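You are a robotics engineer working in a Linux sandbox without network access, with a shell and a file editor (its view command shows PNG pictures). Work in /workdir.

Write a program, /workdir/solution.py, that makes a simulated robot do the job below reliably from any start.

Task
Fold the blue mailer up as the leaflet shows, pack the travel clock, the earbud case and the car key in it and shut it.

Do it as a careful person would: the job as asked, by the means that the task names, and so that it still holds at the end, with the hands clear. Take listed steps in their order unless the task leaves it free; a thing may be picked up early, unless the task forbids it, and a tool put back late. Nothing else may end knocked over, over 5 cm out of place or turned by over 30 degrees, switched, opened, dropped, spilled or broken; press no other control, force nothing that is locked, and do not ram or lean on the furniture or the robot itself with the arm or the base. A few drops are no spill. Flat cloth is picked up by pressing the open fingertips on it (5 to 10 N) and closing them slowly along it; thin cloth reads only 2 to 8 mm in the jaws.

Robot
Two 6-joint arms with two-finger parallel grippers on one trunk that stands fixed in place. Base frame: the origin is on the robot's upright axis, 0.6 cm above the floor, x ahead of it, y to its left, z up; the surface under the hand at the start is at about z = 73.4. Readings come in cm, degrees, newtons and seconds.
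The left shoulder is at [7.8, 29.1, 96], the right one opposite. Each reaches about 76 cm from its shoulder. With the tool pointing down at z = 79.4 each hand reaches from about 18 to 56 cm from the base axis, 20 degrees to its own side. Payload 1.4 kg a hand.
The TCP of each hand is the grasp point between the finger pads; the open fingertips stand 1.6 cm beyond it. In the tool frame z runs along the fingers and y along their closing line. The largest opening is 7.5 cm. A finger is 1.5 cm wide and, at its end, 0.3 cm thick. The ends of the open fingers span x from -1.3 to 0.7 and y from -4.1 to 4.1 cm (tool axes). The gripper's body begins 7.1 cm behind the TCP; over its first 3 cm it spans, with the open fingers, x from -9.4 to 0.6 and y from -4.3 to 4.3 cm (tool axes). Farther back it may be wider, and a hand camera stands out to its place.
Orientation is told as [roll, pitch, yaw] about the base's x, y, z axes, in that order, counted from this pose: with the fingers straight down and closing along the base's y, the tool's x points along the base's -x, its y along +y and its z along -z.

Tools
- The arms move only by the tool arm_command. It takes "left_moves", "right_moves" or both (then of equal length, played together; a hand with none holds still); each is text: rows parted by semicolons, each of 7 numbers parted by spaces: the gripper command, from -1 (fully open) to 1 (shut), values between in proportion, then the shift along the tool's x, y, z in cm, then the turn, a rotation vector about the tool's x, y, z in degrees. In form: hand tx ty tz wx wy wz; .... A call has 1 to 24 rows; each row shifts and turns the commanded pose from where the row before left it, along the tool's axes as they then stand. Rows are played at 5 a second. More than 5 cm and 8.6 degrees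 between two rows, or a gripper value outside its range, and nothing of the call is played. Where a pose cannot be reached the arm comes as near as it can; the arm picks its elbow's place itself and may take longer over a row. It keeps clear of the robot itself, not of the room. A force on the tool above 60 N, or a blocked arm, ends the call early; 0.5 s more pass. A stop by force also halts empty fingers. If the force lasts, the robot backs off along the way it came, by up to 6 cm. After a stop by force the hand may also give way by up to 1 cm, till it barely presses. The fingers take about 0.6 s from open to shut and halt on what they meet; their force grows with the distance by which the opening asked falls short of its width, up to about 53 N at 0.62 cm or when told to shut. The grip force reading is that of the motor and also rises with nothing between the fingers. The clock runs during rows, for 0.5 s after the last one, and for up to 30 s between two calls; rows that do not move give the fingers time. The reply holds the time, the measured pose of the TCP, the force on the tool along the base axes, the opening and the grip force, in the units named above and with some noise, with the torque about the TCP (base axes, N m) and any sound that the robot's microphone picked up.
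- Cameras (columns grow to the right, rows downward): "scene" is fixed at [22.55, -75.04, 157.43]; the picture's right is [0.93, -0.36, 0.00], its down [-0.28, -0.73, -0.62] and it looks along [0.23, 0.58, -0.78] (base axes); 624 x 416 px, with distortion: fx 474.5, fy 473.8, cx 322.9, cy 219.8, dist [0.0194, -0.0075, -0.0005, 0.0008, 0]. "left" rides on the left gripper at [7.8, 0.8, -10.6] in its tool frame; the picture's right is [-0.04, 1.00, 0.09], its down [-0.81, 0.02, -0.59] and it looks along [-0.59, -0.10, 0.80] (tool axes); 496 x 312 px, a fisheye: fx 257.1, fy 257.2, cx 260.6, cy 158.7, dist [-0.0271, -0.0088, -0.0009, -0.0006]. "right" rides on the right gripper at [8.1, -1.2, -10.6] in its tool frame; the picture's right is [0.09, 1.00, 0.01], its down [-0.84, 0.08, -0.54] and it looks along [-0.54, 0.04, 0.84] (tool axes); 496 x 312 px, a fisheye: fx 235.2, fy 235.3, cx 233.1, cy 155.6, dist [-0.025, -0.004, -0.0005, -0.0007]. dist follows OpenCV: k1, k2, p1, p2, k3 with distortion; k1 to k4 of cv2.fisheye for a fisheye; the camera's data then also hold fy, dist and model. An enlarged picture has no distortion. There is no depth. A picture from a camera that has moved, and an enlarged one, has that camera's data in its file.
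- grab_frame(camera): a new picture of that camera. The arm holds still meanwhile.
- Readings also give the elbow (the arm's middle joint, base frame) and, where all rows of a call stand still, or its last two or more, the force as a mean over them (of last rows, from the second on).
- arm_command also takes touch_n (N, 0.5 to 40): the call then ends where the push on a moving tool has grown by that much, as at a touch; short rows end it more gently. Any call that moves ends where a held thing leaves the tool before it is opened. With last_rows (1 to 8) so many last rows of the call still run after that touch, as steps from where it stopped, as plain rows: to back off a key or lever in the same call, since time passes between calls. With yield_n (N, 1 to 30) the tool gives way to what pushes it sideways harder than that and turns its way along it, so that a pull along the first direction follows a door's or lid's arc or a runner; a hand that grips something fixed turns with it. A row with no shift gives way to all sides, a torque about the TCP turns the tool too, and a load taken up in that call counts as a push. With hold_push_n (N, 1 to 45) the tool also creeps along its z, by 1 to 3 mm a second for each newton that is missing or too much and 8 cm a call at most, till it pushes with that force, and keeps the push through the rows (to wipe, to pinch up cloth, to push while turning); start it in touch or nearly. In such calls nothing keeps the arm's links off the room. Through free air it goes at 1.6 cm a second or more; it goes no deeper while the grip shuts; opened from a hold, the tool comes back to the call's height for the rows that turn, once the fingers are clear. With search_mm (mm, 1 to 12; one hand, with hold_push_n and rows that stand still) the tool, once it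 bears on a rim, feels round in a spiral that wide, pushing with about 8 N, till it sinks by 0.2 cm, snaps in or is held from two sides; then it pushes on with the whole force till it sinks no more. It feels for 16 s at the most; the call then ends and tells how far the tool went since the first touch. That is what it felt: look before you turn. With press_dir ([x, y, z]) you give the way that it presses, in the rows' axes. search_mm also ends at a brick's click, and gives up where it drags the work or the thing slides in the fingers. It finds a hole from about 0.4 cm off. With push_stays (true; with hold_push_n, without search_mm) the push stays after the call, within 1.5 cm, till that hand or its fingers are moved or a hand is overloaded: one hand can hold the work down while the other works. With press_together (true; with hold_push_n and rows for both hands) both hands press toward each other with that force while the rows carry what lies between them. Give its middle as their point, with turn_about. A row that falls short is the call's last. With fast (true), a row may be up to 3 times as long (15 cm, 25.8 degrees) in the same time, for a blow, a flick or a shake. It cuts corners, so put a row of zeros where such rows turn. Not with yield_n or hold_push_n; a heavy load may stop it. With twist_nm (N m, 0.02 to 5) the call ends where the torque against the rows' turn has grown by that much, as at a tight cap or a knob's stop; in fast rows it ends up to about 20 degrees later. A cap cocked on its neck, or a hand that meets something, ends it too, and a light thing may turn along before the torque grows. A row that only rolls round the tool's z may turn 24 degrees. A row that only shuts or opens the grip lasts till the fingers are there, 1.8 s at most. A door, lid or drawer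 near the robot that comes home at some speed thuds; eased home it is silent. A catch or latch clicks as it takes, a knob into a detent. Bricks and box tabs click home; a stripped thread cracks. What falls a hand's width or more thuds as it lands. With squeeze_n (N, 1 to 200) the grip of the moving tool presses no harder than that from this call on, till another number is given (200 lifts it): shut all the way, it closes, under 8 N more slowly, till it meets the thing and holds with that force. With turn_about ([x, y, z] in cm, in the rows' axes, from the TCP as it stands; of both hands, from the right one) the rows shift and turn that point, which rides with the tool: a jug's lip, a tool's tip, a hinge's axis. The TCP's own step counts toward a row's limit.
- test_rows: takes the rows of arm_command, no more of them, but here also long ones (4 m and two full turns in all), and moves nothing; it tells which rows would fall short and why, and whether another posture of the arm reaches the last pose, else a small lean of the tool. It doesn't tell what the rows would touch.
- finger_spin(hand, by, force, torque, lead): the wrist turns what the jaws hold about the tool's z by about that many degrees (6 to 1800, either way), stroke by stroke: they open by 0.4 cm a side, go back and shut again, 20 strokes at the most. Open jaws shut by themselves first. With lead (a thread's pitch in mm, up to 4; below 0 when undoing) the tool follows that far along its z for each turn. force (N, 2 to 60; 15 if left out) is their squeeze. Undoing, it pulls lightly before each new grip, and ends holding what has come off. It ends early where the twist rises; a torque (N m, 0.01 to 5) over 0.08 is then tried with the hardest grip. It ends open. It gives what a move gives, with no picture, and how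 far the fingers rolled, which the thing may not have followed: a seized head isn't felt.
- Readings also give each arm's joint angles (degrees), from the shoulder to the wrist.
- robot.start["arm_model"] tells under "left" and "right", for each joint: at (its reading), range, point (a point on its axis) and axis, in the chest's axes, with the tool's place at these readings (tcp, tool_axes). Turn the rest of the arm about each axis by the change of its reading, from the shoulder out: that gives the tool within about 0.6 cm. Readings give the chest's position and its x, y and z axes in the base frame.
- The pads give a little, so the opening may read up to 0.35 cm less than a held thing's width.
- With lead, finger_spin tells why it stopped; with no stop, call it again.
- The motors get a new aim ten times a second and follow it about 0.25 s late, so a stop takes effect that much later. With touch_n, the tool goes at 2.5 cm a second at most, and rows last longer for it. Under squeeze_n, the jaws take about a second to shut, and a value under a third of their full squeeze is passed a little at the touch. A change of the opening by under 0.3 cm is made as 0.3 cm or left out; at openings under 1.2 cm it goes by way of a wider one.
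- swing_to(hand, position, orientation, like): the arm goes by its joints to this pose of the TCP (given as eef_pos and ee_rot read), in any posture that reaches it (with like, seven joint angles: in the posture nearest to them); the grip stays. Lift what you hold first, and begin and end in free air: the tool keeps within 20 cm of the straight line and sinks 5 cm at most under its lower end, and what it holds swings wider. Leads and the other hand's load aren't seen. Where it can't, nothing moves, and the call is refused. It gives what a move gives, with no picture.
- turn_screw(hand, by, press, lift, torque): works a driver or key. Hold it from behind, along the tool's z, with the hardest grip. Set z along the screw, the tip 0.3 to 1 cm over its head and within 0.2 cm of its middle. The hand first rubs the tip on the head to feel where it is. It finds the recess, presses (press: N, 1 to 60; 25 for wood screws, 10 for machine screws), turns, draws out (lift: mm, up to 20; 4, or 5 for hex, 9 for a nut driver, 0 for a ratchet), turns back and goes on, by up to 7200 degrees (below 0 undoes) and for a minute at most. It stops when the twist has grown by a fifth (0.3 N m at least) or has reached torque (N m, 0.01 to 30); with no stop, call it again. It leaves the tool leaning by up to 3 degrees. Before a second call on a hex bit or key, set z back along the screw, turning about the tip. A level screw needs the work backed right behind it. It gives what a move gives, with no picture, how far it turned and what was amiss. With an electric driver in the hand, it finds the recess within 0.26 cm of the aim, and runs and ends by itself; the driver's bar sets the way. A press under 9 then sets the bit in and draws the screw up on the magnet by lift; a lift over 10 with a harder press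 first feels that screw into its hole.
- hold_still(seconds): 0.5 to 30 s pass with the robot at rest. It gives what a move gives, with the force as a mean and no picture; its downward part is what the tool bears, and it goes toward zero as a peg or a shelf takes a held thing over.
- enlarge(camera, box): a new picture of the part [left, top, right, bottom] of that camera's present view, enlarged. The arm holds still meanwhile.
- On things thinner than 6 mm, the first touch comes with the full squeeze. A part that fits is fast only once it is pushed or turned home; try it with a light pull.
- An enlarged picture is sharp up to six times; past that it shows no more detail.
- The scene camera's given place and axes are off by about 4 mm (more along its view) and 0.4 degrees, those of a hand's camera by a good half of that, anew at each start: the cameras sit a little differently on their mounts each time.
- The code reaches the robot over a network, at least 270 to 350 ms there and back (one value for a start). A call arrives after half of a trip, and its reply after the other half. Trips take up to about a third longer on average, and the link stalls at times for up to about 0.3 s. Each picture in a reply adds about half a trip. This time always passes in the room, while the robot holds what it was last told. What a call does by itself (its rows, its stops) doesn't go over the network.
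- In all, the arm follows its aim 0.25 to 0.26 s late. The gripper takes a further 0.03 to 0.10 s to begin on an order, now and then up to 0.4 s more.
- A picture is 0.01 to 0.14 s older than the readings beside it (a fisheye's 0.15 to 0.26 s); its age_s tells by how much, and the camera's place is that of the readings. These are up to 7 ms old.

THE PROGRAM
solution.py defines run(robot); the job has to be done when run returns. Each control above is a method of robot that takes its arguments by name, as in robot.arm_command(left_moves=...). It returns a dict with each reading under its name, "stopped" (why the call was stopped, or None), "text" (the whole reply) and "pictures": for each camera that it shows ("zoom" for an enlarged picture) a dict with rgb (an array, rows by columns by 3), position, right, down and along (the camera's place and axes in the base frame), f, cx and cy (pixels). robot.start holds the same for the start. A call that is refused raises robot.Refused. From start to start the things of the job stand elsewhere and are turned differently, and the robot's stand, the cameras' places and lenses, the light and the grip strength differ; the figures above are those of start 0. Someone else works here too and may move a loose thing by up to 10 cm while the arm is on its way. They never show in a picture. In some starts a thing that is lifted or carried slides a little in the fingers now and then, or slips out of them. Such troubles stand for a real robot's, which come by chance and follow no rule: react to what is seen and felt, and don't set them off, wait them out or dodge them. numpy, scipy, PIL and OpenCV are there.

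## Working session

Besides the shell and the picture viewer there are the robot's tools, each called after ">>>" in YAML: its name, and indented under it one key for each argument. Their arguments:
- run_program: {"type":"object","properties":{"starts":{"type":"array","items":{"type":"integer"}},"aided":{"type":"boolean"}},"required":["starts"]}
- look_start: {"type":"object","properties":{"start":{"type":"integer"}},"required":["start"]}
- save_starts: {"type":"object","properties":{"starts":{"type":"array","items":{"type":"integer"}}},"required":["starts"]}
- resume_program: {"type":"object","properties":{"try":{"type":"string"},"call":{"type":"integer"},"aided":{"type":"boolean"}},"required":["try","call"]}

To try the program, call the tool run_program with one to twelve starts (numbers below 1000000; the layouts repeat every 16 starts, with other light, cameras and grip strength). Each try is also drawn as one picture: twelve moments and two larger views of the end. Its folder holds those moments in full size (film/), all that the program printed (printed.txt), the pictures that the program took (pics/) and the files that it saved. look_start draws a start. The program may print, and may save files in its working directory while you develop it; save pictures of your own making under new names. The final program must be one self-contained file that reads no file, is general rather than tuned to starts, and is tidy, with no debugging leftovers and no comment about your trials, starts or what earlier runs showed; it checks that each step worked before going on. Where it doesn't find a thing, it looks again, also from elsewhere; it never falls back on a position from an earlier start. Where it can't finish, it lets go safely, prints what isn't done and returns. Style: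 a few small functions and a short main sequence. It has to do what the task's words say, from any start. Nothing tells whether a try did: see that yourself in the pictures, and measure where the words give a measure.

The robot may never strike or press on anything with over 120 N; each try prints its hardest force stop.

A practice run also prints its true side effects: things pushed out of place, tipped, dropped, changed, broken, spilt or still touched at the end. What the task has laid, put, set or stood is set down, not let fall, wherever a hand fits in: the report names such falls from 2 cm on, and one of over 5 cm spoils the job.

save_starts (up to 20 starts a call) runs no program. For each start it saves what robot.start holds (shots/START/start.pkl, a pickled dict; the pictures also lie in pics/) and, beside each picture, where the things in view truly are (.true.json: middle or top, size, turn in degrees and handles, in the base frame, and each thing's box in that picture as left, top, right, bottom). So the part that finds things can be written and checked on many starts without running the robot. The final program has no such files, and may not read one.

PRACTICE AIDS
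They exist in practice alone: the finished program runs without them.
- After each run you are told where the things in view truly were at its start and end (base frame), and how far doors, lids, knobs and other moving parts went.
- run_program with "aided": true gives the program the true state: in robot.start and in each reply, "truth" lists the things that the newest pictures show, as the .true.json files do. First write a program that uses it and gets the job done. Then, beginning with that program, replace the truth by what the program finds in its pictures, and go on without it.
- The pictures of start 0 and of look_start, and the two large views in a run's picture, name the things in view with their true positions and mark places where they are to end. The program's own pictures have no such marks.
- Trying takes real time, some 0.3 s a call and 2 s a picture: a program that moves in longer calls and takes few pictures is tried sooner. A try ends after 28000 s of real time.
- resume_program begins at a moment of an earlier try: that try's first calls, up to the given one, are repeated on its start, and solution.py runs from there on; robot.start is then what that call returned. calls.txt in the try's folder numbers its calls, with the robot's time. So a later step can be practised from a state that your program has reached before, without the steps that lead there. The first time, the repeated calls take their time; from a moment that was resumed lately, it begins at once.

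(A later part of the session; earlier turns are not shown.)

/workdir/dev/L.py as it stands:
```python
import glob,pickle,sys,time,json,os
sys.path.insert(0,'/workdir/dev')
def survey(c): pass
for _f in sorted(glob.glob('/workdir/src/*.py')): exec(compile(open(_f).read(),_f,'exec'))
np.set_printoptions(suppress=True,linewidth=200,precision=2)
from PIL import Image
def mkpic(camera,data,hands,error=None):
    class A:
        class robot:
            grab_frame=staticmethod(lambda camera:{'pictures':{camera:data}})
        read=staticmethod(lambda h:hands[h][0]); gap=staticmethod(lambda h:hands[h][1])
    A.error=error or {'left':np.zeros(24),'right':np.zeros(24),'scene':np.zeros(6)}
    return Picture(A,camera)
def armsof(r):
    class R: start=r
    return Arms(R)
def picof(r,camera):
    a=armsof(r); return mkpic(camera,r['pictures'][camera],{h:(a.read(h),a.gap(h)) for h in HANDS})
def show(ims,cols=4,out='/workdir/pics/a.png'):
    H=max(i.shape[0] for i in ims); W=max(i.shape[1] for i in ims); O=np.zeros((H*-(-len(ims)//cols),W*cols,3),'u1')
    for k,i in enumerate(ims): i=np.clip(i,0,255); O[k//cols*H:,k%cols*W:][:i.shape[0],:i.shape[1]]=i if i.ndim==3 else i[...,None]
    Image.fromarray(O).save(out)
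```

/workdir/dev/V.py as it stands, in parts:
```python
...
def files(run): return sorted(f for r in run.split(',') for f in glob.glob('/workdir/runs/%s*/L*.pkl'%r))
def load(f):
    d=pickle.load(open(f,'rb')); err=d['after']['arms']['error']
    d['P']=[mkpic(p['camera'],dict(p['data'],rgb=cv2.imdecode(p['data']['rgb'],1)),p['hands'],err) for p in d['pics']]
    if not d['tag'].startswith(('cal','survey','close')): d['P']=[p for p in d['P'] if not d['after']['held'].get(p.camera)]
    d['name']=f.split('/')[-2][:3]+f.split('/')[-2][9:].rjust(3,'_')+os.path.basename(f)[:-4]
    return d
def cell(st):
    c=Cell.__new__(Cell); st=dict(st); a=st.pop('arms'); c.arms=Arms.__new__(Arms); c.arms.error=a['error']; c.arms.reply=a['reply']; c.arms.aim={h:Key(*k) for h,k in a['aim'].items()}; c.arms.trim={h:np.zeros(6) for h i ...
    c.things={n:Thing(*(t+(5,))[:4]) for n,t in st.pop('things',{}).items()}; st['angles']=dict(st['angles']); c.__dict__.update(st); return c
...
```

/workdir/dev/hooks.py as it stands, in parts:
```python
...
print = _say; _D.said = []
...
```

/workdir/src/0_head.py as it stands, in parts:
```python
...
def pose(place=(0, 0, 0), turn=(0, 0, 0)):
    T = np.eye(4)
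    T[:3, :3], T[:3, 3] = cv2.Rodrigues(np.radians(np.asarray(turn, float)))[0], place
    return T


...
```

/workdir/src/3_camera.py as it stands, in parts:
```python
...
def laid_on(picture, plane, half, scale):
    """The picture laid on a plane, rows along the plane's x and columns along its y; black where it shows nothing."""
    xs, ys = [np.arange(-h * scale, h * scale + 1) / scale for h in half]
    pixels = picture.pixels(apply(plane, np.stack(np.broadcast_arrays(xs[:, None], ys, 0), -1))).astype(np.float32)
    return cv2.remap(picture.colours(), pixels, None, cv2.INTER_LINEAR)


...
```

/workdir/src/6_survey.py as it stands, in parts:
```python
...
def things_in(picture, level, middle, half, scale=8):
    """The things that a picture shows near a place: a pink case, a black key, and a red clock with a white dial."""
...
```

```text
start 4: the program ran to its end; ended at 1550 s after 824 calls; force stops 0; side effects: none; picture: runs/084_start4/film.png
truly, at the start (base frame, cm): blue mailer middle [35.0, -4.7, 74.8], turned -98.0 degrees; travel clock middle [38.6, -32.9, 75.5], turned 42.0 degrees; blue mailer inside top [35.4, -4.7, 74.9], turned -98.0 degrees; earbud case middle [41.7, 24.9, 75.7], turned -108.0 degrees; car key middle [32.5, 30.9, 75.5], turned 95.0 degrees; blue mailer left inner wall middle [37.7, 15.1, 74.8], turned to 0.0 degrees (shut 90.0, open 0.0); blue mailer right outer wall middle [33.2, -17.6, 74.8], turned to -0.0 degrees (shut 90.0, open 0.0); blue mailer front wall middle [26.0, -3.5, 74.8], turned to 0.0 degrees (shut 90.0, open 0.0); blue mailer right front ear middle [24.5, -15.5, 74.8], turned to -0.0 degrees (shut 90.0, open 0.0); blue mailer left wall top middle [37.2, 11.7, 74.8], turned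 to 0.0 degrees (shut 90.0, open 0.0); blue mailer right wall top middle [32.8, -21.0, 74.8], turned to 0.0 degrees (shut 90.0, open 0.0); blue mailer left outer wall middle [36.7, 8.2, 74.8], turned to -0.0 degrees (shut 90.0, open 0.0); blue mailer back wall middle [44.0, -5.9, 74.8], turned to -0.0 degrees (shut 90.0, open 0.0); blue mailer right back ear middle [42.2, -17.9, 74.8], turned to 0.0 degrees (shut 90.0, open 0.0); blue mailer left front ear middle [27.8, 8.5, 74.8], turned to -0.0 degrees (shut 90.0, open 0.0); blue mailer right inner wall middle [32.3, -24.4, 74.8], turned to 0.0 degrees (shut 90.0, open 0.0)
truly, at the end (base frame, cm): blue mailer middle [40.3, -0.3, 74.8], turned -90.0 degrees; travel clock middle [39.7, -0.4, 75.8], turned 0.0 degrees; blue mailer inside top [40.7, -0.3, 74.9], turned -90.0 degrees; earbud case middle [39.4, 4.7, 76.0], turned -91.0 degrees; car key middle [41.0, -5.3, 75.8], turned 91.0 degrees; blue mailer right lid wing middle [40.0, -8.9, 82.5], turned to 93.3 degrees (shut 90.0, open 0.0); blue mailer left lid wing middle [40.0, 8.3, 82.5], turned to 93.1 degrees (shut 90.0, open 0.0); blue mailer right wall top middle [40.4, -9.8, 81.1], turned to 80.5 degrees (shut 90.0, open 0.0); blue mailer left wall top middle [40.3, 9.2, 81.1], turned to 81.6 degrees (shut 90.0, open 0.0); blue mailer tuck flap middle [34.0, -0.3, 87.1], turned to 47.6 degrees (shut 90.0, open 0.0); blue mailer right outer wall middle [40.4, -10.1, 77.9], turned to 89.6 degrees (shut 90.0, open 0.0); blue mailer left outer wall middle [40.3, 9.6, 77.9], turned to 89.6 degrees (shut 90.0, open 0.0); blue mailer right inner wall middle [40.3, -9.4, 78.1], turned to 98.8 degrees (shut 90.0, open 0.0); blue mailer left inner wall middle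 [40.3, 8.9, 78.1], turned to 97.6 degrees (shut 90.0, open 0.0); blue mailer lid middle [41.4, -0.3, 84.4], turned to 53.9 degrees (shut 90.0, open 0.0); blue mailer front wall middle [34.5, -0.3, 77.9], turned to 90.7 degrees (shut 90.0, open 0.0)
truly, parts that move: blue mailer left inner wall turns from 90 (shut) to 0 (open) degrees: 0 at the start, 0 to 97.8 on the way, 97.6 at the end; blue mailer right outer wall turns from 90 (shut) to 0 (open) degrees: -0 at the start, -0 to 90.3 on the way, 89.6 at the end; blue mailer front wall turns from 90 (shut) to 0 (open) degrees: 0 at the start, 0 to 91.3 on the way, 90.7 at the end; blue mailer right front ear turns from 90 (shut) to 0 (open) degrees: -0 at the start, -0 to 165.7 on the way, 89.5 at the end; blue mailer left wall top turns from 90 (shut) to 0 (open) degrees: 0 at the start, -0.7 to 99.2 on the way, 81.6 at the end; blue mailer right wall top turns from 90 (shut) to 0 (open) degrees: 0 at the start, -0.8 to 98 on the way, 80.5 at the end; blue mailer left outer wall turns from 90 (shut) to 0 (open) degrees: -0 at the start, -0 to 90.4 on the way, 89.6 at the end; blue mailer back wall turns from 90 (shut) to 0 (open) degrees: -0 at the start, -0 to 161.5 on the way, 90.9 at the end
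Stopped: could not shut the lid. Not done: shut the lid.

start 5: the program ran to its end; ended at 1553 s after 809 calls; force stops 0; side effects: none; picture: runs/084_start5/film.png
truly, at the start (base frame, cm): blue mailer middle [40.4, 3.4, 74.9], turned 67.0 degrees; travel clock middle [33.0, 50.4, 75.6], turned -67.0 degrees; blue mailer inside top [40.1, 3.5, 75.0], turned 67.0 degrees; earbud case middle [56.9, -20.5, 75.8], turned -88.0 degrees; car key middle [33.3, 37.8, 75.6], turned 10.0 degrees; blue mailer right lid wing middle [28.1, 20.5, 74.9], turned to 0.0 degrees (shut 90.0, open 0.0); blue mailer right back ear middle [36.9, 18.0, 74.9], turned to 0.0 degrees (shut 90.0, open 0.0); blue mailer lid middle [23.9, 10.3, 74.9], turned to -0.0 degrees (shut 90.0, open 0.0); blue mailer right wall top middle [46.8, 18.6, 74.9], turned to 0.0 degrees (shut 90.0, open 0.0); blue mailer right outer wall middle [45.4, 15.3, 74.9], turned to -0.0 degrees (shut 90.0, open 0.0); blue mailer right inner wall middle [48.1, 21.7, 74.9], turned to 0.0 degrees (shut 90.0, open 0.0); blue mailer back wall middle [32.1, 6.8, 74.9], turned to -0.0 degrees (shut 90.0, open 0.0); blue mailer tuck flap middle [16.0, 13.5, 74.9], turned to -0.0 degrees (shut 90.0, open 0.0); blue mailer left inner wall middle [32.8, -15.0, 74.9], turned to 0.0 degrees (shut 90.0, open 0.0); blue mailer right front ear middle [53.3, 11.1, 74.9], turned to -0.0 degrees (shut 90.0, open 0.0); blue mailer left lid wing middle [19.6, 0.1, 74.9], turned to 0.0 degrees (shut 90.0, open 0.0)
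truly, at the end (base frame, cm): blue mailer right wall top middle [40.0, -10.3, 81.2], turned to 82.2 degrees (shut 90.0, open 0.0); blue mailer left wall top middle [39.7, 8.8, 81.2], turned to 86.7 degrees (shut 90.0, open 0.0); blue mailer left front ear middle [36.4, 8.7, 77.9], turned to 89.5 degrees (shut 90.0, open 0.0); blue mailer left outer wall middle [39.7, 9.1, 78.1], turned to 89.6 degrees (shut 90.0, open 0.0); blue mailer right outer wall middle [40.0, -10.6, 78.1], turned to 89.6 degrees (shut 90.0, open 0.0); blue mailer right lid wing middle [40.0, -9.3, 78.8], turned to 92.7 degrees (shut 90.0, open 0.0); blue mailer left lid wing middle [39.8, 7.9, 78.8], turned to 92.4 degrees (shut 90.0, open 0.0); blue mailer right inner wall middle [40.0, -9.9, 78.2], turned to 97.1 degrees (shut 90.0, open 0.0); blue mailer left inner wall middle [39.7, 8.4, 78.1], turned to 92.6 degrees (shut 90.0, open 0.0); blue mailer lid middle [39.9, -0.7, 81.1], turned to 89.8 degrees (shut 90.0, open 0.0); blue mailer tuck flap middle [34.2, -0.8, 78.2], turned to 89.8 degrees (shut 90.0, open 0.0); blue mailer front wall middle [33.9, -0.8, 78.0], turned to 89.4 degrees (shut 90.0, open 0.0); blue mailer back wall middle [45.7, -0.7, 78.1], turned to 90.9 degrees (shut 90.0, open 0.0)
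truly, parts that move: blue mailer right lid wing turns from 90 (shut) to 0 (open) degrees: 0 at the start, -0.8 to 172 on the way, 92.7 at the end; blue mailer right back ear turns from 90 (shut) to 0 (open) degrees: 0 at the start, -78.9 to 170.1 on the way, 89.5 at the end; blue mailer lid turns from 90 (shut) to 0 (open) degrees: -0 at the start, -31.4 to 89.8 on the way, 89.8 at the end; blue mailer right wall top turns from 90 (shut) to 0 (open) degrees: 0 at the start, -1.6 to 86.5 on the way, 82.2 at the end; blue mailer right outer wall turns from 90 (shut) to 0 (open) degrees: -0 at the start, -0 to 90.4 on the way, 89.6 at the end; blue mailer right inner wall turns from 90 (shut) to 0 (open) degrees: 0 at the start, 0 to 110.3 on the way, 97.1 at the end; blue mailer back wall turns from 90 (shut) to 0 (open) degrees: -0 at the start, -0 to 161.6 on the way, 90.9 at the end; blue mailer tuck flap turns from 90 (shut) to 0 (open) degrees: -0 at the start, -54.4 to 134.5 on the way, 89.8 at the end
The mailer is folded, packed and shut.

start 6: the program ran to its end; ended at 1761 s after 1006 calls; force stops 0; side effects: none; picture: runs/084_start6/film.png
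truly, at the start (base frame, cm): blue mailer middle [27.8, -13.5, 74.3], turned -83.0 degrees; travel clock middle [50.8, -32.3, 75.2], turned 165.0 degrees; blue mailer inside top [28.2, -13.4, 74.5], turned -83.0 degrees; earbud case middle [56.5, 26.9, 75.3], turned -12.0 degrees; car key middle [28.6, 15.7, 75.0], turned 151.0 degrees; blue mailer right back ear middle [38.2, -24.4, 74.3], turned to 0.0 degrees (shut 90.0, open 0.0); blue mailer right outer wall middle [29.4, -26.4, 74.3], turned to -0.0 degrees (shut 90.0, open 0.0); blue mailer right wall top middle [29.9, -29.8, 74.3], turned to 0.0 degrees (shut 90.0, open 0.0); blue mailer back wall middle [36.8, -12.3, 74.3], turned to -0.0 degrees (shut 90.0, open 0.0); blue mailer right inner wall middle [30.3, -33.2, 74.3], turned to 0.0 degrees (shut 90.0, open 0.0); blue mailer right lid wing middle [47.0, -22.2, 74.3], turned to 0.0 degrees (shut 90.0, open 0.0); blue mailer right front ear middle [20.5, -26.6, 74.3], turned to -0.0 degrees (shut 90.0, open 0.0); blue mailer left inner wall middle [25.3, 6.3, 74.3], turned to 0.0 degrees (shut 90.0, open 0.0); blue mailer lid middle [45.6, -11.2, 74.3], turned to -0.0 degrees (shut 90.0, open 0.0); blue mailer left wall top middle [25.7, 2.9, 74.3], turned to 0.0 degrees (shut 90.0, open 0.0); blue mailer front wall middle [18.8, -14.6, 74.3], turned to 0.0 degrees (shut 90.0, open 0.0)
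truly, at the end (base frame, cm): blue mailer middle [39.8, 0.1, 74.3], turned -84.0 degrees; travel clock middle [35.1, -47.7, 75.2], turned -122.0 degrees; blue mailer inside top [40.2, 0.1, 74.5], turned -84.0 degrees; earbud case middle [56.5, 26.9, 75.3], turned -12.0 degrees; car key middle [38.6, 41.7, 75.0], turned 111.0 degrees; blue mailer left lid wing middle [45.8, 11.8, 86.3], turned to 1.3 degrees (shut 90.0, open 0.0); blue mailer left wall top middle [38.8, 9.6, 80.7], turned to 89.1 degrees (shut 90.0, open 0.0); blue mailer right wall top middle [40.8, -9.4, 80.7], turned to 79.6 degrees (shut 90.0, open 0.0); blue mailer right lid wing middle [48.1, -10.1, 86.3], turned to -0.5 degrees (shut 90.0, open 0.0); blue mailer left outer wall middle [38.8, 9.9, 77.5], turned to 89.6 degrees (shut 90.0, open 0.0); blue mailer left inner wall middle [38.9, 9.2, 77.6], turned to 90.2 degrees (shut 90.0, open 0.0); blue mailer right outer wall middle [40.8, -9.7, 77.5], turned to 89.6 degrees (shut 90.0, open 0.0); blue mailer right inner wall middle [40.7, -9.0, 77.7], turned to 99.6 degrees (shut 90.0, open 0.0); blue mailer tuck flap middle [49.0, 1.0, 94.5], turned to -4.3 degrees (shut 90.0, open 0.0); blue mailer lid middle [46.9, 0.8, 86.3], turned to -12.0 degrees (shut 90.0, open 0.0); blue mailer front wall middle [33.9, -0.5, 77.5], turned to 89.4 degrees (shut 90.0, open 0.0)
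truly, parts that move: blue mailer right back ear turns from 90 (shut) to 0 (open) degrees: 0 at the start, -78.9 to 171.5 on the way, 89.5 at the end; blue mailer right outer wall turns from 90 (shut) to 0 (open) degrees: -0 at the start, -0 to 90.4 on the way, 89.6 at the end; blue mailer right wall top turns from 90 (shut) to 0 (open) degrees: 0 at the start, -2.1 to 84.3 on the way, 79.6 at the end; blue mailer back wall turns from 90 (shut) to 0 (open) degrees: -0 at the start, -0.1 to 161.6 on the way, 89.6 at the end; blue mailer right inner wall turns from 90 (shut) to 0 (open) degrees: 0 at the start, 0 to 109.9 on the way, 99.6 at the end; blue mailer right lid wing turns from 90 (shut) to 0 (open) degrees: 0 at the start, -0.5 to 0.1 on the way, -0.5 at the end; blue mailer right front ear turns from 90 (shut) to 0 (open) degrees: -0 at the start, -0 to 163.8 on the way, 89.5 at the end; blue mailer left inner wall turns from 90 (shut) to 0 (open) degrees: 0 at the start, 0 to 111.1 on the way, 90.2 at the end
Stopped: could not pack the earbud case. Not done: pack the three things; shut the lid.

start 7: the program ran to its end; ended at 1412 s after 745 calls; force stops 0; side effects: none; picture: runs/084_start7/film.png
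truly, at the start (base frame, cm): blue mailer middle [46.9, -29.9, 74.8], turned -45.0 degrees; travel clock middle [53.5, -2.4, 75.6], turned 61.0 degrees; blue mailer inside top [47.2, -29.6, 75.0], turned -45.0 degrees; earbud case middle [51.2, 7.0, 75.8], turned 103.0 degrees; car key middle [37.8, -56.0, 75.5], turned -100.0 degrees; blue mailer left front ear middle [32.1, -27.6, 74.8], turned to -0.0 degrees (shut 90.0, open 0.0); blue mailer left wall top middle [35.2, -18.2, 74.8], turned to -0.0 degrees (shut 90.0, open 0.0); blue mailer left outer wall middle [37.7, -20.7, 74.8], turned to -0.0 degrees (shut 90.0, open 0.0); blue mailer left inner wall middle [32.8, -15.8, 74.8], turned to 0.0 degrees (shut 90.0, open 0.0); blue mailer front wall middle [40.6, -36.3, 74.8], turned to 0.0 degrees (shut 90.0, open 0.0); blue mailer left back ear middle [44.6, -15.0, 74.8], turned to 0.0 degrees (shut 90.0, open 0.0); blue mailer back wall middle [53.3, -23.4, 74.8], turned to -0.0 degrees (shut 90.0, open 0.0); blue mailer right front ear middle [49.2, -44.7, 74.8], turned to -0.0 degrees (shut 90.0, open 0.0); blue mailer left lid wing middle [51.8, -9.3, 74.8], turned to 0.0 degrees (shut 90.0, open 0.0); blue mailer right outer wall middle [56.2, -39.0, 74.8], turned to -0.0 degrees (shut 90.0, open 0.0); blue mailer lid middle [59.6, -17.1, 74.8], turned to -0.0 degrees (shut 90.0, open 0.0)
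truly, at the end (base frame, cm): blue mailer middle [40.1, -0.1, 74.8], turned -89.0 degrees; travel clock middle [40.2, -1.2, 75.9], turned 92.0 degrees; blue mailer right wall top middle [40.3, -9.6, 81.2], turned to 82.7 degrees (shut 90.0, open 0.0); blue mailer left wall top middle [39.9, 9.5, 81.2], turned to 82.2 degrees (shut 90.0, open 0.0); blue mailer right lid wing middle [40.2, -8.7, 78.9], turned to 91.9 degrees (shut 90.0, open 0.0); blue mailer right outer wall middle [40.3, -9.9, 78.0], turned to 89.6 degrees (shut 90.0, open 0.0); blue mailer right inner wall middle [40.3, -9.2, 78.1], turned to 96.6 degrees (shut 90.0, open 0.0); blue mailer left lid wing middle [39.8, 8.5, 79.0], turned to 93.0 degrees (shut 90.0, open 0.0); blue mailer left outer wall middle [39.9, 9.8, 78.0], turned to 89.6 degrees (shut 90.0, open 0.0); blue mailer left inner wall middle [39.9, 9.1, 78.1], turned to 97.1 degrees (shut 90.0, open 0.0); blue mailer lid middle [40.1, -0.1, 81.3], turned to 87.3 degrees (shut 90.0, open 0.0); blue mailer tuck flap middle [34.5, -0.2, 78.6], turned to 92.2 degrees (shut 90.0, open 0.0); blue mailer front wall middle [34.2, -0.2, 78.0], turned to 89.2 degrees (shut 90.0, open 0.0); blue mailer back wall middle [45.9, 0.0, 78.0], turned to 91.2 degrees (shut 90.0, open 0.0)
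truly, parts that move: blue mailer left front ear turns from 90 (shut) to 0 (open) degrees: -0 at the start, -0 to 163.8 on the way, 89.5 at the end; blue mailer left wall top turns from 90 (shut) to 0 (open) degrees: -0 at the start, -1.6 to 95.2 on the way, 82.2 at the end; blue mailer left outer wall turns from 90 (shut) to 0 (open) degrees: -0 at the start, -1.1 to 90.4 on the way, 89.6 at the end; blue mailer left inner wall turns from 90 (shut) to 0 (open) degrees: 0 at the start, 0 to 111.1 on the way, 97.1 at the end; blue mailer front wall turns from 90 (shut) to 0 (open) degrees: 0 at the start, 0 to 91.1 on the way, 89.2 at the end; blue mailer left back ear turns from 90 (shut) to 0 (open) degrees: 0 at the start, -78.9 to 162.2 on the way, 89.5 at the end; blue mailer back wall turns from 90 (shut) to 0 (open) degrees: -0 at the start, -0.1 to 161.6 on the way, 91.2 at the end; blue mailer right front ear turns from 90 (shut) to 0 (open) degrees: -0 at the start, -0 to 164.3 on the way, 89.5 at the end
The mailer is folded, packed and shut.

start 9: the program ran to its end; ended at 1582 s after 845 calls; force stops 1, the hardest at 60 N; side effects: none; picture: runs/084_start9/film.png
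truly, at the start (base frame, cm): blue mailer middle [45.7, -8.9, 74.5], turned -32.0 degrees; travel clock middle [33.7, 18.9, 75.3], turned 125.0 degrees; blue mailer inside top [45.9, -8.6, 74.7], turned -32.0 degrees; earbud case middle [45.5, 25.3, 75.5], turned 83.0 degrees; car key middle [28.8, -40.8, 75.2], turned -50.0 degrees; blue mailer front wall middle [40.9, -16.5, 74.5], turned to 0.0 degrees (shut 90.0, open 0.0); blue mailer left front ear middle [30.7, -10.0, 74.5], turned to -0.0 degrees (shut 90.0, open 0.0); blue mailer left inner wall middle [28.9, 1.7, 74.5], turned to 0.0 degrees (shut 90.0, open 0.0); blue mailer left wall top middle [31.8, -0.1, 74.5], turned to 0.0 degrees (shut 90.0, open 0.0); blue mailer left outer wall middle [34.7, -2.0, 74.5], turned to -0.0 degrees (shut 90.0, open 0.0); blue mailer right front ear middle [51.2, -22.9, 74.5], turned to -0.0 degrees (shut 90.0, open 0.0); blue mailer left back ear middle [40.2, 5.1, 74.5], turned to 0.0 degrees (shut 90.0, open 0.0); blue mailer right outer wall middle [56.7, -15.8, 74.5], turned to -0.0 degrees (shut 90.0, open 0.0); blue mailer left lid wing middle [46.0, 12.2, 74.5], turned to 0.0 degrees (shut 90.0, open 0.0); blue mailer back wall middle [50.6, -1.2, 74.5], turned to -0.0 degrees (shut 90.0, open 0.0); blue mailer right wall top middle [59.7, -17.7, 74.5], turned to 0.0 degrees (shut 90.0, open 0.0)
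truly, at the end (base frame, cm): blue mailer right wall top middle [40.5, -10.0, 80.9], turned to 80.9 degrees (shut 90.0, open 0.0); blue mailer left wall top middle [40.1, 9.1, 80.9], turned to 81.4 degrees (shut 90.0, open 0.0); blue mailer right outer wall middle [40.5, -10.3, 77.7], turned to 89.6 degrees (shut 90.0, open 0.0); blue mailer right inner wall middle [40.5, -9.6, 77.8], turned to 98.3 degrees (shut 90.0, open 0.0); blue mailer left outer wall middle [40.1, 9.4, 77.7], turned to 89.6 degrees (shut 90.0, open 0.0); blue mailer left lid wing middle [40.2, 8.2, 78.3], turned to 91.8 degrees (shut 90.0, open 0.0); blue mailer left inner wall middle [40.1, 8.7, 77.8], turned to 97.9 degrees (shut 90.0, open 0.0); blue mailer lid middle [40.3, -0.4, 80.6], turned to 90.7 degrees (shut 90.0, open 0.0); blue mailer front wall middle [34.4, -0.6, 77.7], turned to 89.2 degrees (shut 90.0, open 0.0); blue mailer back wall middle [46.1, -0.3, 77.7], turned to 91.2 degrees (shut 90.0, open 0.0)
truly, parts that move: blue mailer front wall turns from 90 (shut) to 0 (open) degrees: 0 at the start, 0 to 91 on the way, 89.2 at the end; blue mailer left front ear turns from 90 (shut) to 0 (open) degrees: -0 at the start, -0.1 to 164.6 on the way, 89.5 at the end; blue mailer left inner wall turns from 90 (shut) to 0 (open) degrees: 0 at the start, 0 to 108.8 on the way, 97.9 at the end; blue mailer left wall top turns from 90 (shut) to 0 (open) degrees: 0 at the start, -0.1 to 99.3 on the way, 81.4 at the end; blue mailer left outer wall turns from 90 (shut) to 0 (open) degrees: -0 at the start, -0 to 90.4 on the way, 89.6 at the end; blue mailer right front ear turns from 90 (shut) to 0 (open) degrees: -0 at the start, -0 to 164.7 on the way, 89.5 at the end; blue mailer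 left back ear turns from 90 (shut) to 0 (open) degrees: 0 at the start, -78.8 to 162.2 on the way, 89.5 at the end; blue mailer right outer wall turns from 90 (shut) to 0 (open) degrees: -0 at the start, -0 to 90.4 on the way, 89.6 at the end
The mailer is folded, packed and shut.

start 10: the program ran to its end; ended at 1632 s after 909 calls; force stops 0; side effects: none; picture: runs/084_start10/film.png
truly, at the start (base frame, cm): blue mailer middle [33.4, -5.0, 73.8], turned -154.0 degrees; travel clock middle [43.1, 26.6, 74.6], turned -70.0 degrees; blue mailer inside top [33.6, -5.3, 73.9], turned -154.0 degrees; earbud case middle [24.6, -55.1, 74.6], turned -145.0 degrees; car key middle [26.9, 30.9, 74.5], turned -154.0 degrees; blue mailer front wall middle [29.4, 3.1, 73.8], turned to 0.0 degrees (shut 90.0, open 0.0); blue mailer left front ear middle [40.3, 8.4, 73.8], turned to -0.0 degrees (shut 90.0, open 0.0); blue mailer left outer wall middle [45.1, 0.8, 73.8], turned to -0.0 degrees (shut 90.0, open 0.0); blue mailer left wall top middle [48.2, 2.3, 73.8], turned to 0.0 degrees (shut 90.0, open 0.0); blue mailer right front ear middle [18.6, -2.4, 73.8], turned to -0.0 degrees (shut 90.0, open 0.0); blue mailer right back ear middle [26.5, -18.4, 73.8], turned to 0.0 degrees (shut 90.0, open 0.0); blue mailer left inner wall middle [51.3, 3.9, 73.8], turned to 0.0 degrees (shut 90.0, open 0.0); blue mailer right lid wing middle [31.5, -26.0, 73.8], turned to 0.0 degrees (shut 90.0, open 0.0); blue mailer right outer wall middle [21.8, -10.8, 73.8], turned to -0.0 degrees (shut 90.0, open 0.0); blue mailer back wall middle [37.5, -13.1, 73.8], turned to -0.0 degrees (shut 90.0, open 0.0); blue mailer right wall top middle [18.7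, -12.3, 73.8], turned to -0.0 degrees (shut 90.0, open 0.0)
truly, at the end (base frame, cm): blue mailer middle [40.4, 0.0, 73.8], turned -89.0 degrees; travel clock middle [41.4, 36.0, 74.6], turned 10.0 degrees; blue mailer inside top [40.8, 0.0, 73.9], turned -89.0 degrees; earbud case middle [35.6, -48.0, 74.6], turned -121.0 degrees; car key middle [26.9, 30.9, 74.5], turned -154.0 degrees; blue mailer left lid wing middle [47.4, 11.1, 85.8], turned to -1.4 degrees (shut 90.0, open 0.0); blue mailer right lid wing middle [47.5, -11.0, 85.8], turned to 1.3 degrees (shut 90.0, open 0.0); blue mailer left wall top middle [40.3, 9.5, 80.1], turned to 82.1 degrees (shut 90.0, open 0.0); blue mailer right wall top middle [40.5, -9.5, 80.1], turned to 89.6 degrees (shut 90.0, open 0.0); blue mailer left outer wall middle [40.3, 9.8, 77.0], turned to 89.6 degrees (shut 90.0, open 0.0); blue mailer right outer wall middle [40.5, -9.9, 77.0], turned to 89.6 degrees (shut 90.0, open 0.0); blue mailer left inner wall middle [40.3, 9.1, 77.1], turned to 97.2 degrees (shut 90.0, open 0.0); blue mailer right inner wall middle [40.5, -9.1, 77.0], turned to 89.7 degrees (shut 90.0, open 0.0); blue mailer tuck flap middle [49.3, 0.1, 94.0], turned to -6.1 degrees (shut 90.0, open 0.0); blue mailer left back ear middle [43.6, 9.5, 76.8], turned to 89.5 degrees (shut 90.0, open 0.0); blue mailer lid middle [47.4, 0.1, 85.7], turned to -10.2 degrees (shut 90.0, open 0.0)
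truly, parts that move: blue mailer front wall turns from 90 (shut) to 0 (open) degrees: 0 at the start, 0 to 90.6 on the way, 90.1 at the end; blue mailer left front ear turns from 90 (shut) to 0 (open) degrees: -0 at the start, -0 to 163.4 on the way, 89.5 at the end; blue mailer left outer wall turns from 90 (shut) to 0 (open) degrees: -0 at the start, -0 to 90.4 on the way, 89.6 at the end; blue mailer left wall top turns from 90 (shut) to 0 (open) degrees: 0 at the start, -2.3 to 88.6 on the way, 82.1 at the end; blue mailer right front ear turns from 90 (shut) to 0 (open) degrees: -0 at the start, -0.1 to 164.8 on the way, 89.5 at the end; blue mailer right back ear turns from 90 (shut) to 0 (open) degrees: 0 at the start, -78.9 to 159.8 on the way, 89.5 at the end; blue mailer left inner wall turns from 90 (shut) to 0 (open) degrees: 0 at the start, 0 to 107.9 on the way, 97.2 at the end; blue mailer right lid wing turns from 90 (shut) to 0 (open) degrees: 0 at the start, 0 to 1.5 on the way, 1.3 at the end
Stopped: could not pack the earbud case. Not done: pack the three things; shut the lid.

start 11: the program ran to its end; ended at 1510 s after 814 calls; force stops 0; side effects: none; picture: runs/084_start11/film.png
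truly, at the start (base frame, cm): blue mailer middle [45.9, -11.2, 73.2], turned 137.0 degrees; travel clock middle [58.8, 10.3, 73.9], turned -103.0 degrees; blue mailer inside top [45.7, -11.5, 73.3], turned 137.0 degrees; earbud case middle [44.0, -40.5, 74.1], turned 80.0 degrees; car key middle [39.7, 19.7, 73.9], turned -140.0 degrees; blue mailer lid middle [33.7, -24.4, 73.2], turned to -0.0 degrees (shut 90.0, open 0.0); blue mailer right inner wall middle [31.3, 2.3, 73.2], turned to -0.0 degrees (shut 90.0, open 0.0); blue mailer back wall middle [39.8, -17.9, 73.2], turned to -0.0 degrees (shut 90.0, open 0.0); blue mailer right wall top middle [33.9, 0.0, 73.2], turned to -0.0 degrees (shut 90.0, open 0.0); blue mailer right lid wing middle [25.6, -16.9, 73.2], turned to -0.0 degrees (shut 90.0, open 0.0); blue mailer right outer wall middle [36.4, -2.4, 73.2], turned to -0.0 degrees (shut 90.0, open 0.0); blue mailer right back ear middle [31.0, -9.5, 73.2], turned to -0.0 degrees (shut 90.0, open 0.0); blue mailer right front ear middle [43.1, 3.5, 73.2], turned to -0.0 degrees (shut 90.0, open 0.0); blue mailer tuck flap middle [27.9, -30.6, 73.2], turned to -0.0 degrees (shut 90.0, open 0.0); blue mailer left lid wing middle [41.8, -31.9, 73.2], turned to 0.0 degrees (shut 90.0, open 0.0); blue mailer left back ear middle [48.8, -26.0, 73.2], turned to 0.0 degrees (shut 90.0, open 0.0)
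truly, at the end (base frame, cm): blue mailer right wall top middle [41.3, -9.9, 79.6], turned to 80.8 degrees (shut 90.0, open 0.0); blue mailer left wall top middle [42.8, 9.1, 79.6], turned to 81.3 degrees (shut 90.0, open 0.0); blue mailer right outer wall middle [41.3, -10.2, 76.4], turned to 89.6 degrees (shut 90.0, open 0.0); blue mailer right lid wing middle [41.4, -9.0, 76.9], turned to 91.8 degrees (shut 90.0, open 0.0); blue mailer right inner wall middle [41.3, -9.5, 76.5], turned to 98.5 degrees (shut 90.0, open 0.0); blue mailer left outer wall middle [42.8, 9.4, 76.4], turned to 89.6 degrees (shut 90.0, open 0.0); blue mailer left inner wall middle [42.8, 8.7, 76.5], turned to 98.0 degrees (shut 90.0, open 0.0); blue mailer lid middle [42.1, -0.4, 79.3], turned to 91.1 degrees (shut 90.0, open 0.0); blue mailer front wall middle [36.1, 0.1, 76.3], turned to 89.2 degrees (shut 90.0, open 0.0); blue mailer back wall middle [47.9, -0.8, 76.4], turned to 91.2 degrees (shut 90.0, open 0.0)
truly, parts that move: blue mailer lid turns from 90 (shut) to 0 (open) degrees: -0 at the start, -31.5 to 91.1 on the way, 91.1 at the end; blue mailer right inner wall turns from 90 (shut) to 0 (open) degrees: -0 at the start, -0.1 to 111.4 on the way, 98.5 at the end; blue mailer back wall turns from 90 (shut) to 0 (open) degrees: -0 at the start, -0.1 to 161.8 on the way, 91.2 at the end; blue mailer right wall top turns from 90 (shut) to 0 (open) degrees: -0 at the start, -0.8 to 95 on the way, 80.8 at the end; blue mailer right lid wing turns from 90 (shut) to 0 (open) degrees: -0 at the start, -0 to 172 on the way, 91.8 at the end; blue mailer right outer wall turns from 90 (shut) to 0 (open) degrees: -0 at the start, -1.7 to 90.3 on the way, 89.6 at the end; blue mailer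 right back ear turns from 90 (shut) to 0 (open) degrees: -0 at the start, -78.9 to 162 on the way, 89.5 at the end; blue mailer right front ear turns from 90 (shut) to 0 (open) degrees: -0 at the start, -0.1 to 164.7 on the way, 89.5 at the end
The mailer is folded, packed and shut.

start 12: the program ran to its end; ended at 1651 s after 843 calls; force stops 0; side effects: none; picture: runs/084_start12/film.png
truly, at the start (base frame, cm): blue mailer middle [32.7, -16.3, 73.8], turned -70.0 degrees; travel clock middle [51.1, 13.7, 74.6], turned 74.0 degrees; blue mailer inside top [33.1, -16.1, 74.0], turned -70.0 degrees; earbud case middle [36.9, 17.1, 74.7], turned 121.0 degrees; car key middle [32.8, -40.6, 74.5], turned 161.0 degrees; blue mailer left inner wall middle [25.8, 2.4, 73.8], turned to 0.0 degrees (shut 90.0, open 0.0); blue mailer left wall top middle [27.0, -0.8, 73.8], turned to 0.0 degrees (shut 90.0, open 0.0); blue mailer left back ear middle [36.9, -1.8, 73.8], turned to 0.0 degrees (shut 90.0, open 0.0); blue mailer left outer wall middle [28.2, -4.1, 73.8], turned to -0.0 degrees (shut 90.0, open 0.0); blue mailer right front ear middle [28.6, -30.7, 73.8], turned to -0.0 degrees (shut 90.0, open 0.0); blue mailer right outer wall middle [37.3, -28.4, 73.8], turned to -0.0 degrees (shut 90.0, open 0.0); blue mailer left lid wing middle [45.8, 0.4, 73.8], turned to 0.0 degrees (shut 90.0, open 0.0); blue mailer front wall middle [24.3, -19.4, 73.8], turned to 0.0 degrees (shut 90.0, open 0.0); blue mailer right wall top middle [38.5, -31.7, 73.8], turned to 0.0 degrees (shut 90.0, open 0.0); blue mailer right inner wall middle [39.7, -34.9, 73.8], turned to 0.0 degrees (shut 90.0, open 0.0); blue mailer left front ear middle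 [20.2, -8.0, 73.8], turned to -0.0 degrees (shut 90.0, open 0.0)
truly, at the end (base frame, cm): blue mailer middle [39.1, -0.2, 73.8], turned -88.0 degrees; blue mailer left wall top middle [38.7, 9.4, 80.2], turned to 85.2 degrees (shut 90.0, open 0.0); blue mailer right wall top middle [39.4, -9.7, 80.2], turned to 82.8 degrees (shut 90.0, open 0.0); blue mailer left lid wing middle [38.7, 8.4, 77.9], turned to 92.7 degrees (shut 90.0, open 0.0); blue mailer left outer wall middle [38.7, 9.7, 77.0], turned to 89.6 degrees (shut 90.0, open 0.0); blue mailer left inner wall middle [38.7, 9.0, 77.1], turned to 94.2 degrees (shut 90.0, open 0.0); blue mailer right lid wing middle [39.3, -8.7, 77.9], turned to 92.8 degrees (shut 90.0, open 0.0); blue mailer right outer wall middle [39.4, -10.0, 77.0], turned to 89.6 degrees (shut 90.0, open 0.0); blue mailer right inner wall middle [39.4, -9.3, 77.1], turned to 96.5 degrees (shut 90.0, open 0.0); blue mailer lid middle [39.1, -0.2, 80.2], turned to 87.9 degrees (shut 90.0, open 0.0); blue mailer tuck flap middle [33.4, -0.4, 77.5], turned to 91.7 degrees (shut 90.0, open 0.0); blue mailer front wall middle [33.1, -0.4, 77.0], turned to 89.2 degrees (shut 90.0, open 0.0); blue mailer back wall middle [44.9, 0.1, 77.0], turned to 91.2 degrees (shut 90.0, open 0.0)
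truly, parts that move: blue mailer left inner wall turns from 90 (shut) to 0 (open) degrees: 0 at the start, 0 to 111 on the way, 94.2 at the end; blue mailer left wall top turns from 90 (shut) to 0 (open) degrees: 0 at the start, -1 to 89.5 on the way, 85.2 at the end; blue mailer left back ear turns from 90 (shut) to 0 (open) degrees: 0 at the start, -78.9 to 159.9 on the way, 89.5 at the end; blue mailer left outer wall turns from 90 (shut) to 0 (open) degrees: -0 at the start, -0 to 90.5 on the way, 89.6 at the end; blue mailer right front ear turns from 90 (shut) to 0 (open) degrees: -0 at the start, -0 to 164.7 on the way, 89.5 at the end; blue mailer right outer wall turns from 90 (shut) to 0 (open) degrees: -0 at the start, -0.1 to 90.4 on the way, 89.6 at the end; blue mailer left lid wing turns from 90 (shut) to 0 (open) degrees: 0 at the start, 0 to 172 on the way, 92.7 at the end; blue mailer front wall turns from 90 (shut) to 0 (open) degrees: 0 at the start, 0 to 90.8 on the way, 89.2 at the end
The mailer is folded, packed and shut.

start 13: the program ran to its end; ended at 1512 s after 802 calls; force stops 0; side effects: none; picture: runs/084_start13/film.png
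truly, at the start (base frame, cm): blue mailer middle [40.8, 1.5, 75.0], turned -86.0 degrees; travel clock middle [44.5, -29.0, 75.7], turned -151.0 degrees; blue mailer inside top [41.2, 1.6, 75.1], turned -86.0 degrees; earbud case middle [36.4, 42.0, 75.8], turned 107.0 degrees; car key middle [43.4, 33.3, 75.7], turned -76.0 degrees; blue mailer right front ear middle [32.6, -11.1, 75.0], turned to -0.0 degrees (shut 90.0, open 0.0); blue mailer front wall middle [31.8, 1.0, 75.0], turned to 0.0 degrees (shut 90.0, open 0.0); blue mailer left inner wall middle [39.5, 21.4, 75.0], turned to 0.0 degrees (shut 90.0, open 0.0); blue mailer right outer wall middle [41.6, -11.4, 75.0], turned to -0.0 degrees (shut 90.0, open 0.0); blue mailer left wall top middle [39.8, 18.0, 75.0], turned to 0.0 degrees (shut 90.0, open 0.0); blue mailer left front ear middle [31.1, 13.1, 75.0], turned to -0.0 degrees (shut 90.0, open 0.0); blue mailer right wall top middle [41.8, -14.9, 75.0], turned to 0.0 degrees (shut 90.0, open 0.0); blue mailer left outer wall middle [40.0, 14.5, 75.0], turned to -0.0 degrees (shut 90.0, open 0.0); blue mailer right inner wall middle [42.0, -18.3, 75.0], turned to 0.0 degrees (shut 90.0, open 0.0); blue mailer left back ear middle [48.9, 14.2, 75.0], turned to 0.0 degrees (shut 90.0, open 0.0); blue mailer right back ear middle [50.5, -10.0, 75.0], turned to 0.0 degrees (shut 90.0, open 0.0)
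truly, at the end (base frame, cm): blue mailer middle [40.8, 0.9, 75.0], turned -87.0 degrees; earbud case middle [40.7, 5.1, 76.1], turned 92.0 degrees; blue mailer left wall top middle [40.4, 10.4, 81.3], turned to 82.6 degrees (shut 90.0, open 0.0); blue mailer right wall top middle [41.3, -8.6, 81.3], turned to 81.0 degrees (shut 90.0, open 0.0); blue mailer left lid wing middle [40.4, 9.5, 79.0], turned to 92.5 degrees (shut 90.0, open 0.0); blue mailer left outer wall middle [40.4, 10.7, 78.1], turned to 89.6 degrees (shut 90.0, open 0.0); blue mailer right lid wing middle [41.2, -7.7, 79.0], turned to 92.4 degrees (shut 90.0, open 0.0); blue mailer left inner wall middle [40.4, 10.0, 78.2], turned to 96.7 degrees (shut 90.0, open 0.0); blue mailer right outer wall middle [41.3, -9.0, 78.1], turned to 89.6 degrees (shut 90.0, open 0.0); blue mailer right inner wall middle [41.2, -8.3, 78.3], turned to 98.3 degrees (shut 90.0, open 0.0); blue mailer lid middle [40.9, 0.9, 81.3], turned to 88.1 degrees (shut 90.0, open 0.0); blue mailer tuck flap middle [35.2, 0.6, 78.6], turned to 91.5 degrees (shut 90.0, open 0.0); blue mailer front wall middle [34.9, 0.6, 78.1], turned to 89.2 degrees (shut 90.0, open 0.0); blue mailer back wall middle [46.7, 1.1, 78.1], turned to 91.2 degrees (shut 90.0, open 0.0)
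truly, parts that move: blue mailer right front ear turns from 90 (shut) to 0 (open) degrees: -0 at the start, -0 to 164.9 on the way, 89.5 at the end; blue mailer front wall turns from 90 (shut) to 0 (open) degrees: 0 at the start, 0 to 91 on the way, 89.2 at the end; blue mailer left inner wall turns from 90 (shut) to 0 (open) degrees: 0 at the start, 0 to 103.2 on the way, 96.7 at the end; blue mailer right outer wall turns from 90 (shut) to 0 (open) degrees: -0 at the start, -0 to 90.4 on the way, 89.6 at the end; blue mailer left wall top turns from 90 (shut) to 0 (open) degrees: 0 at the start, -0.9 to 97.7 on the way, 82.6 at the end; blue mailer left front ear turns from 90 (shut) to 0 (open) degrees: -0 at the start, -0 to 162.6 on the way, 89.5 at the end; blue mailer right wall top turns from 90 (shut) to 0 (open) degrees: 0 at the start, -0.5 to 82 on the way, 81 at the end; blue mailer left outer wall turns from 90 (shut) to 0 (open) degrees: -0 at the start, -0 to 90.4 on the way, 89.6 at the end
The mailer is folded, packed and shut.
```

```bash
cd /workdir/dev; cat sm.py; python3 sm.py 084 | cut -c1-170 | awk '!s[$0]++' | head -150
```

```text
"""summary of tries: sm.py run"""
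import sys,glob,re,collections
NOM={'raise back wall':2,'fold back ear':2,'fold back ear~':3}
for f in sorted(f for r in sys.argv[1].split(',') for f in glob.glob('/workdir/runs/%s*/log.txt'%r)):
    L=open(f).read().splitlines(); D=open(f.replace('log.txt','detail.txt')).read() if len(L)>2 else ''
    n=collections.Counter(re.findall(r'STEP (.*)',D))
    print('==',f.split('/')[-2],{k:v for k,v in n.items() if v>1},L[-1][:70])
    seen=set()
    for l in L[:-1]:
        if l.startswith(('To ','   ERR')) or 'tilt' in l or '!!' in l and "['heard: click, click']" not in l[:40] or l.startswith('survey') and seen and 's' in seen: print('  ',l[:190])
        elif 'ERR' in l:
            e=[x.strip() for x in l.split('ERR')[1:]]; e=[x for x in e if x[0]=='[' or x.split('=')[0] not in seen and abs(eval(re.sub(r'.*=(.*)\((.*?)\).*',r'\1-(\2)',x)))>10]; seen|={x.split('=')[0] for x in e}
            e=[x[:20] for x in e if x[0]!='[' or (lambda v:max(abs(v[0]),abs(v[1]),abs(v[2])/4)>.45)([float(t) for t in x[1:x.index(']')].split()])]
            if e: print('  ',l.split('(')[0],'ERR',*e)
        if l.startswith('survey'): seen.add('s')
== 084_start0 {'slide blank into reach': 2, 'turn mailer to robot': 2, 'lock side wall~': 2, 'lock side wall': 2, 'pack earbud case': 2} The mailer is folded, packed and 
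   raise back wall   #227  ERR w-=14(0) flap=19(-2) w+=14(0)
   To lock the side wall: the side wall is not in the jaws
      !! #457 stopped in row 14 (left hand): the held thing left the tool; the commanded pose is now the measured  []
      !! #466 stopped in row 3 (left hand): the held thing left the tool; the commanded pose is now the measured o []
      !! #539 stopped in row 9 (right hand): the force on the tool passed its limit at 60 N (the readings are from []
   To lock the side wall: stopped in row 9 (right hand): the force on the tool passed its limit at 60 N (the readings are from after the stop); the commanded pose is now 
   To pack the earbud case: the earbud case lay too far out to take
== 084_start1 {'slide blank into reach~': 3, 'fold lids wing': 2} The mailer is folded, packed and shut.
      !! #424 stopped in row 10 (right hand): the held thing left the tool; the commanded pose is now the measured ['heard: click, click']
      !! #486 stopped in row 10 (left hand): the held thing left the tool; the commanded pose is now the measured  ['heard: click, click']
      ERR earbud case [0.5 0.5] 0
== 084_start10 {'slide blank into reach~': 2, 'pack earbud case~': 8} Stopped: could not pack the earbud case. Not done: pack the three thin
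      !! #425 stopped in row 5 (right hand): the held thing left the tool; the commanded pose is now the measured  ['heard: click, click']
   survey #574 0.0 case(35 -48)  key(27 31) lock(41 36)
   To pack the earbud case: the earbud case had to be sought
   survey #628 0.0 case(35 -49)  key(27 31) lock(41 36)
      ERR earbud case [-0.  -0.5] 1
   survey #682 0.0 case(35 -48)  key(27 31) lock(41 36)
   survey #736 0.0 case(36 -48)  key(27 31) lock(41 36)
   survey #790 0.0 case(35 -48)  key(27 31) lock(41 36)
   survey #844 0.0 case(35 -48)  key(27 31) lock(41 36)
   survey #898 0.0 case(35 -48)  key(27 31) lock(41 36)
== 084_start11 {'move car key out of wa~': 3, 'slide blank into reach~': 2} The mailer is folded, packed and shut.
      ERR car key [-7.4  3.5] 1
   To move the car key out of the way: the car key is not in the jaws
   survey #216 0.7 case(44 -48)  key(47 16) lock(59 11)
   To move the car key out of the way: the car key had to be sought
      !! #522 stopped in row 10 (right hand): the held thing left the tool; the commanded pose is now the measured []
      !! #596 stopped in row 10 (left hand): the held thing left the tool; the commanded pose is now the measured  []
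   shut lid~   #814  ERR w-=104(92)
== 084_start12 {'move travel clock out ': 3, 'slide blank into reach': 4, 'lock side wall~': 2, 'lock side wall': 2} The mailer is folded, packed and shut.
      ERR travel clock [-0.6  0.5] -1
      !! #180 stopped in row 5 (left hand): the force on the tool changed by as much as was asked; the commanded p []
   To move the travel clock out of the way: a finger met something beside the travel clock
      ERR travel clock [-0.7  0.3] 0
   To move the travel clock out of the way: the travel clock has moved
      !! #532 stopped in row 14 (left hand): the held thing left the tool; the commanded pose is now the measured  []
      !! #536 stopped in row 7 (left hand): the held thing left the tool; the commanded pose is now the measured o []
      !! #544 stopped in row 5 (left hand): the held thing left the tool; the commanded pose is now the measured o []
      !! #623 stopped in row 14 (right hand): the held thing left the tool; the commanded pose is now the measured []
      ERR car key [-0.5 -0. ] 1
      !! #699 stopped in row 11 (left hand): the force on the tool changed by as much as was asked; the commanded  []
== 084_start13 {'slide blank into reach': 5, 'turn mailer to robot': 2, 'pack earbud case': 3} The mailer is folded, packed and shut.
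   raise back wall   #307  ERR [ 0.  -0.5  0.3]
      ERR earbud case [ 0.2 -6.6] 2
   To pack the earbud case: the earbud case is not in the jaws
      ERR earbud case [0.1 0.5] 1
   To pack the earbud case: the earbud case has moved
== 084_start2 {'pack travel clock~': 3, 'shut lid~': 4} Stopped: could not shut the lid. Not done: shut the lid.
      ERR car key [-0.3  0.5] -2
      !! #417 stopped in row 10 (right hand): the held thing left the tool; the commanded pose is now the measured []
      !! #421 stopped in row 7 (right hand): the held thing left the tool; the commanded pose is now the measured  []
      !! #489 stopped in row 5 (left hand): the held thing left the tool; the commanded pose is now the measured o []
      ERR travel clock [-4.2  5. ] 3
   To pack the travel clock: the travel clock is not in the jaws
   To pack the travel clock: the travel clock has moved
== 084_start4 {'slide blank into reach~': 4, 'pack car key~': 2, 'shut lid~': 4} Stopped: could not shut the lid. Not done: shut the lid.
      !! #351  ['the left forearm leant on something, up to 5 N']
      !! #527 stopped in row 10 (left hand): the held thing left the tool; the commanded pose is now the measured  ['heard: click, click']
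      ERR earbud case [0.4 0.5] 1
      ERR car key [-0.5  0.1] -1
== 084_start5 {'slide blank into reach': 4, 'lock side wall~': 3, 'lock side wall': 2} The mailer is folded, packed and shut.
      !! #487 stopped in row 14 (left hand): the held thing left the tool; the commanded pose is now the measured  []
      !! #502 stopped in row 7 (left hand): the held thing left the tool; the commanded pose is now the measured o ['heard: click, click']
      !! #578 stopped in row 14 (right hand): the held thing left the tool; the commanded pose is now the measured []
      !! #582 stopped in row 8 (right hand): the held thing left the tool; the commanded pose is now the measured  []
      ERR car key [0.1 0.5] 0
== 084_start6 {'slide blank into reach': 4, 'pack earbud case': 8} Stopped: could not pack the earbud case. Not done: pack the three thin
      !! #165 stopped in row 4 (right hand): the force on the tool changed by as much as was asked; the commanded  []
      !! #460 stopped in row 10 (left hand): the held thing left the tool; the commanded pose is now the measured  []
      !! #539 stopped in row 1 (right hand): the held thing left the tool; the commanded pose is now the measured  []
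   lock side wall   #549 (40.7 0.4 -89) tilt2 fe+=90 i+=100 t+=80 ERR [-0.1  0.3  0.5]
   survey #604 0.0 case(56 27)  key(38 42) lock(35 -48)
   survey #660 0.0 case(56 27)  key(38 42) lock(35 -48)
   survey #716 0.0 case(56 27)  key(38 42) lock(35 -48)
   survey #772 0.0 case(56 27)  key(38 42) lock(35 -48)
   survey #827 0.0 case(56 27)  key(38 42) lock(35 -48)
      ERR earbud case [0.3 0.1] -7
   survey #883 0.0 case(56 27)  key(38 42) lock(35 -48)
   survey #939 0.0 case(56 27)  key(38 42) lock(35 -48)
   survey #995 0.0 case(56 27)  key(38 42) lock(35 -48)
== 084_start7 {'slide blank into reach': 4} The mailer is folded, packed and shut.
      !! #463 stopped in row 8 (left hand): the held thing left the tool; the commanded pose is now the measured o []
   lock side wall   #540 (40.9 0.8 -89) tilt2 fe+=90 i+=98 ERR [ 0.2  0.6 -0. ]
== 084_start9 {'slide blank into reach': 3, 'lift front wall': 2, 'crease back wall': 2, 'pack earbud case': 2, 'fold lids wing': 2} The mailer is folded, packed and shut
      !! #290 stopped in row 20 (right hand): the force on the tool passed its limit at 60 N (the readings are fro []
   To raise the back wall: stopped in row 20 (right hand): the force on the tool passed its limit at 60 N (the readings are from after the stop); the commanded pose is no
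   raise back wall   #305  ERR flap=24(-9) w+=18(0)
   crease back wall   #320  ERR w-=16(0)
      !! #556 stopped in row 10 (right hand): the held thing left the tool; the commanded pose is now the measured []
      ERR earbud case [-5.4  6.6] 5
   survey #623 0.0 case(55 33)  key(29 -40) lock(38 45)
      !! #829 stopped in row 1 (right hand): the held thing left the tool; the commanded pose is now the measured  []
```

```bash
cd /workdir/dev; cat > cb.py <<'E'
from V import *
ims=[];N=0
for f in files(sys.argv[1]):
    if 'close' not in f: continue
    d=load(f); c=cell(d['before']); T=d['truth']['things']; n=d['tag'][6:]; p=d['P'][0]; N+=1
    a=[t for t in things_in(p,c.level,c.things[n].place,(16,16)) if t.name==n]
    r=T[n][0]-p.pose[:3,3]; sl=np.hypot(*r[:2])/(p.pose[2,3]-c.level)
    if not a and sl<1.5: print(d['name'][:16],'%.1f'%sl,end='; '); ims.append(cv2.putText(np.uint8(255*(laid_on(p,pose([*c.things[n].place,c.level+1.1]),(16,16),5)/255)**.7),d['name'][3:10],(0,10),0,.4,(0,255,0)))
print(N)
show(ims[:40],10)
E
OMP_NUM_THREADS=1 python3 cb.py 084
```

```text
084_10L032_close 0.4; 084_10L034_close 1.2; 084_10L037_close 1.2; 084_10L040_close 1.2; 084_10L043_close 1.2; 084_10L046_close 1.2; 084_10L049_close 1.2; 084_10L052_close 1.2; 084_11L006_close 1.2; 084_11L008_close 0.8; 084__4L003_close 0.3; 084__6L036_close 1.2; 084__6L039_close 1.1; 084__6L042_close 1.1; 084__6L045_close 1.2; 084__6L048_close 1.2; 084__6L051_close 1.1; 084__6L054_close 1.1; 084__6L057_close 1.1; 133
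```

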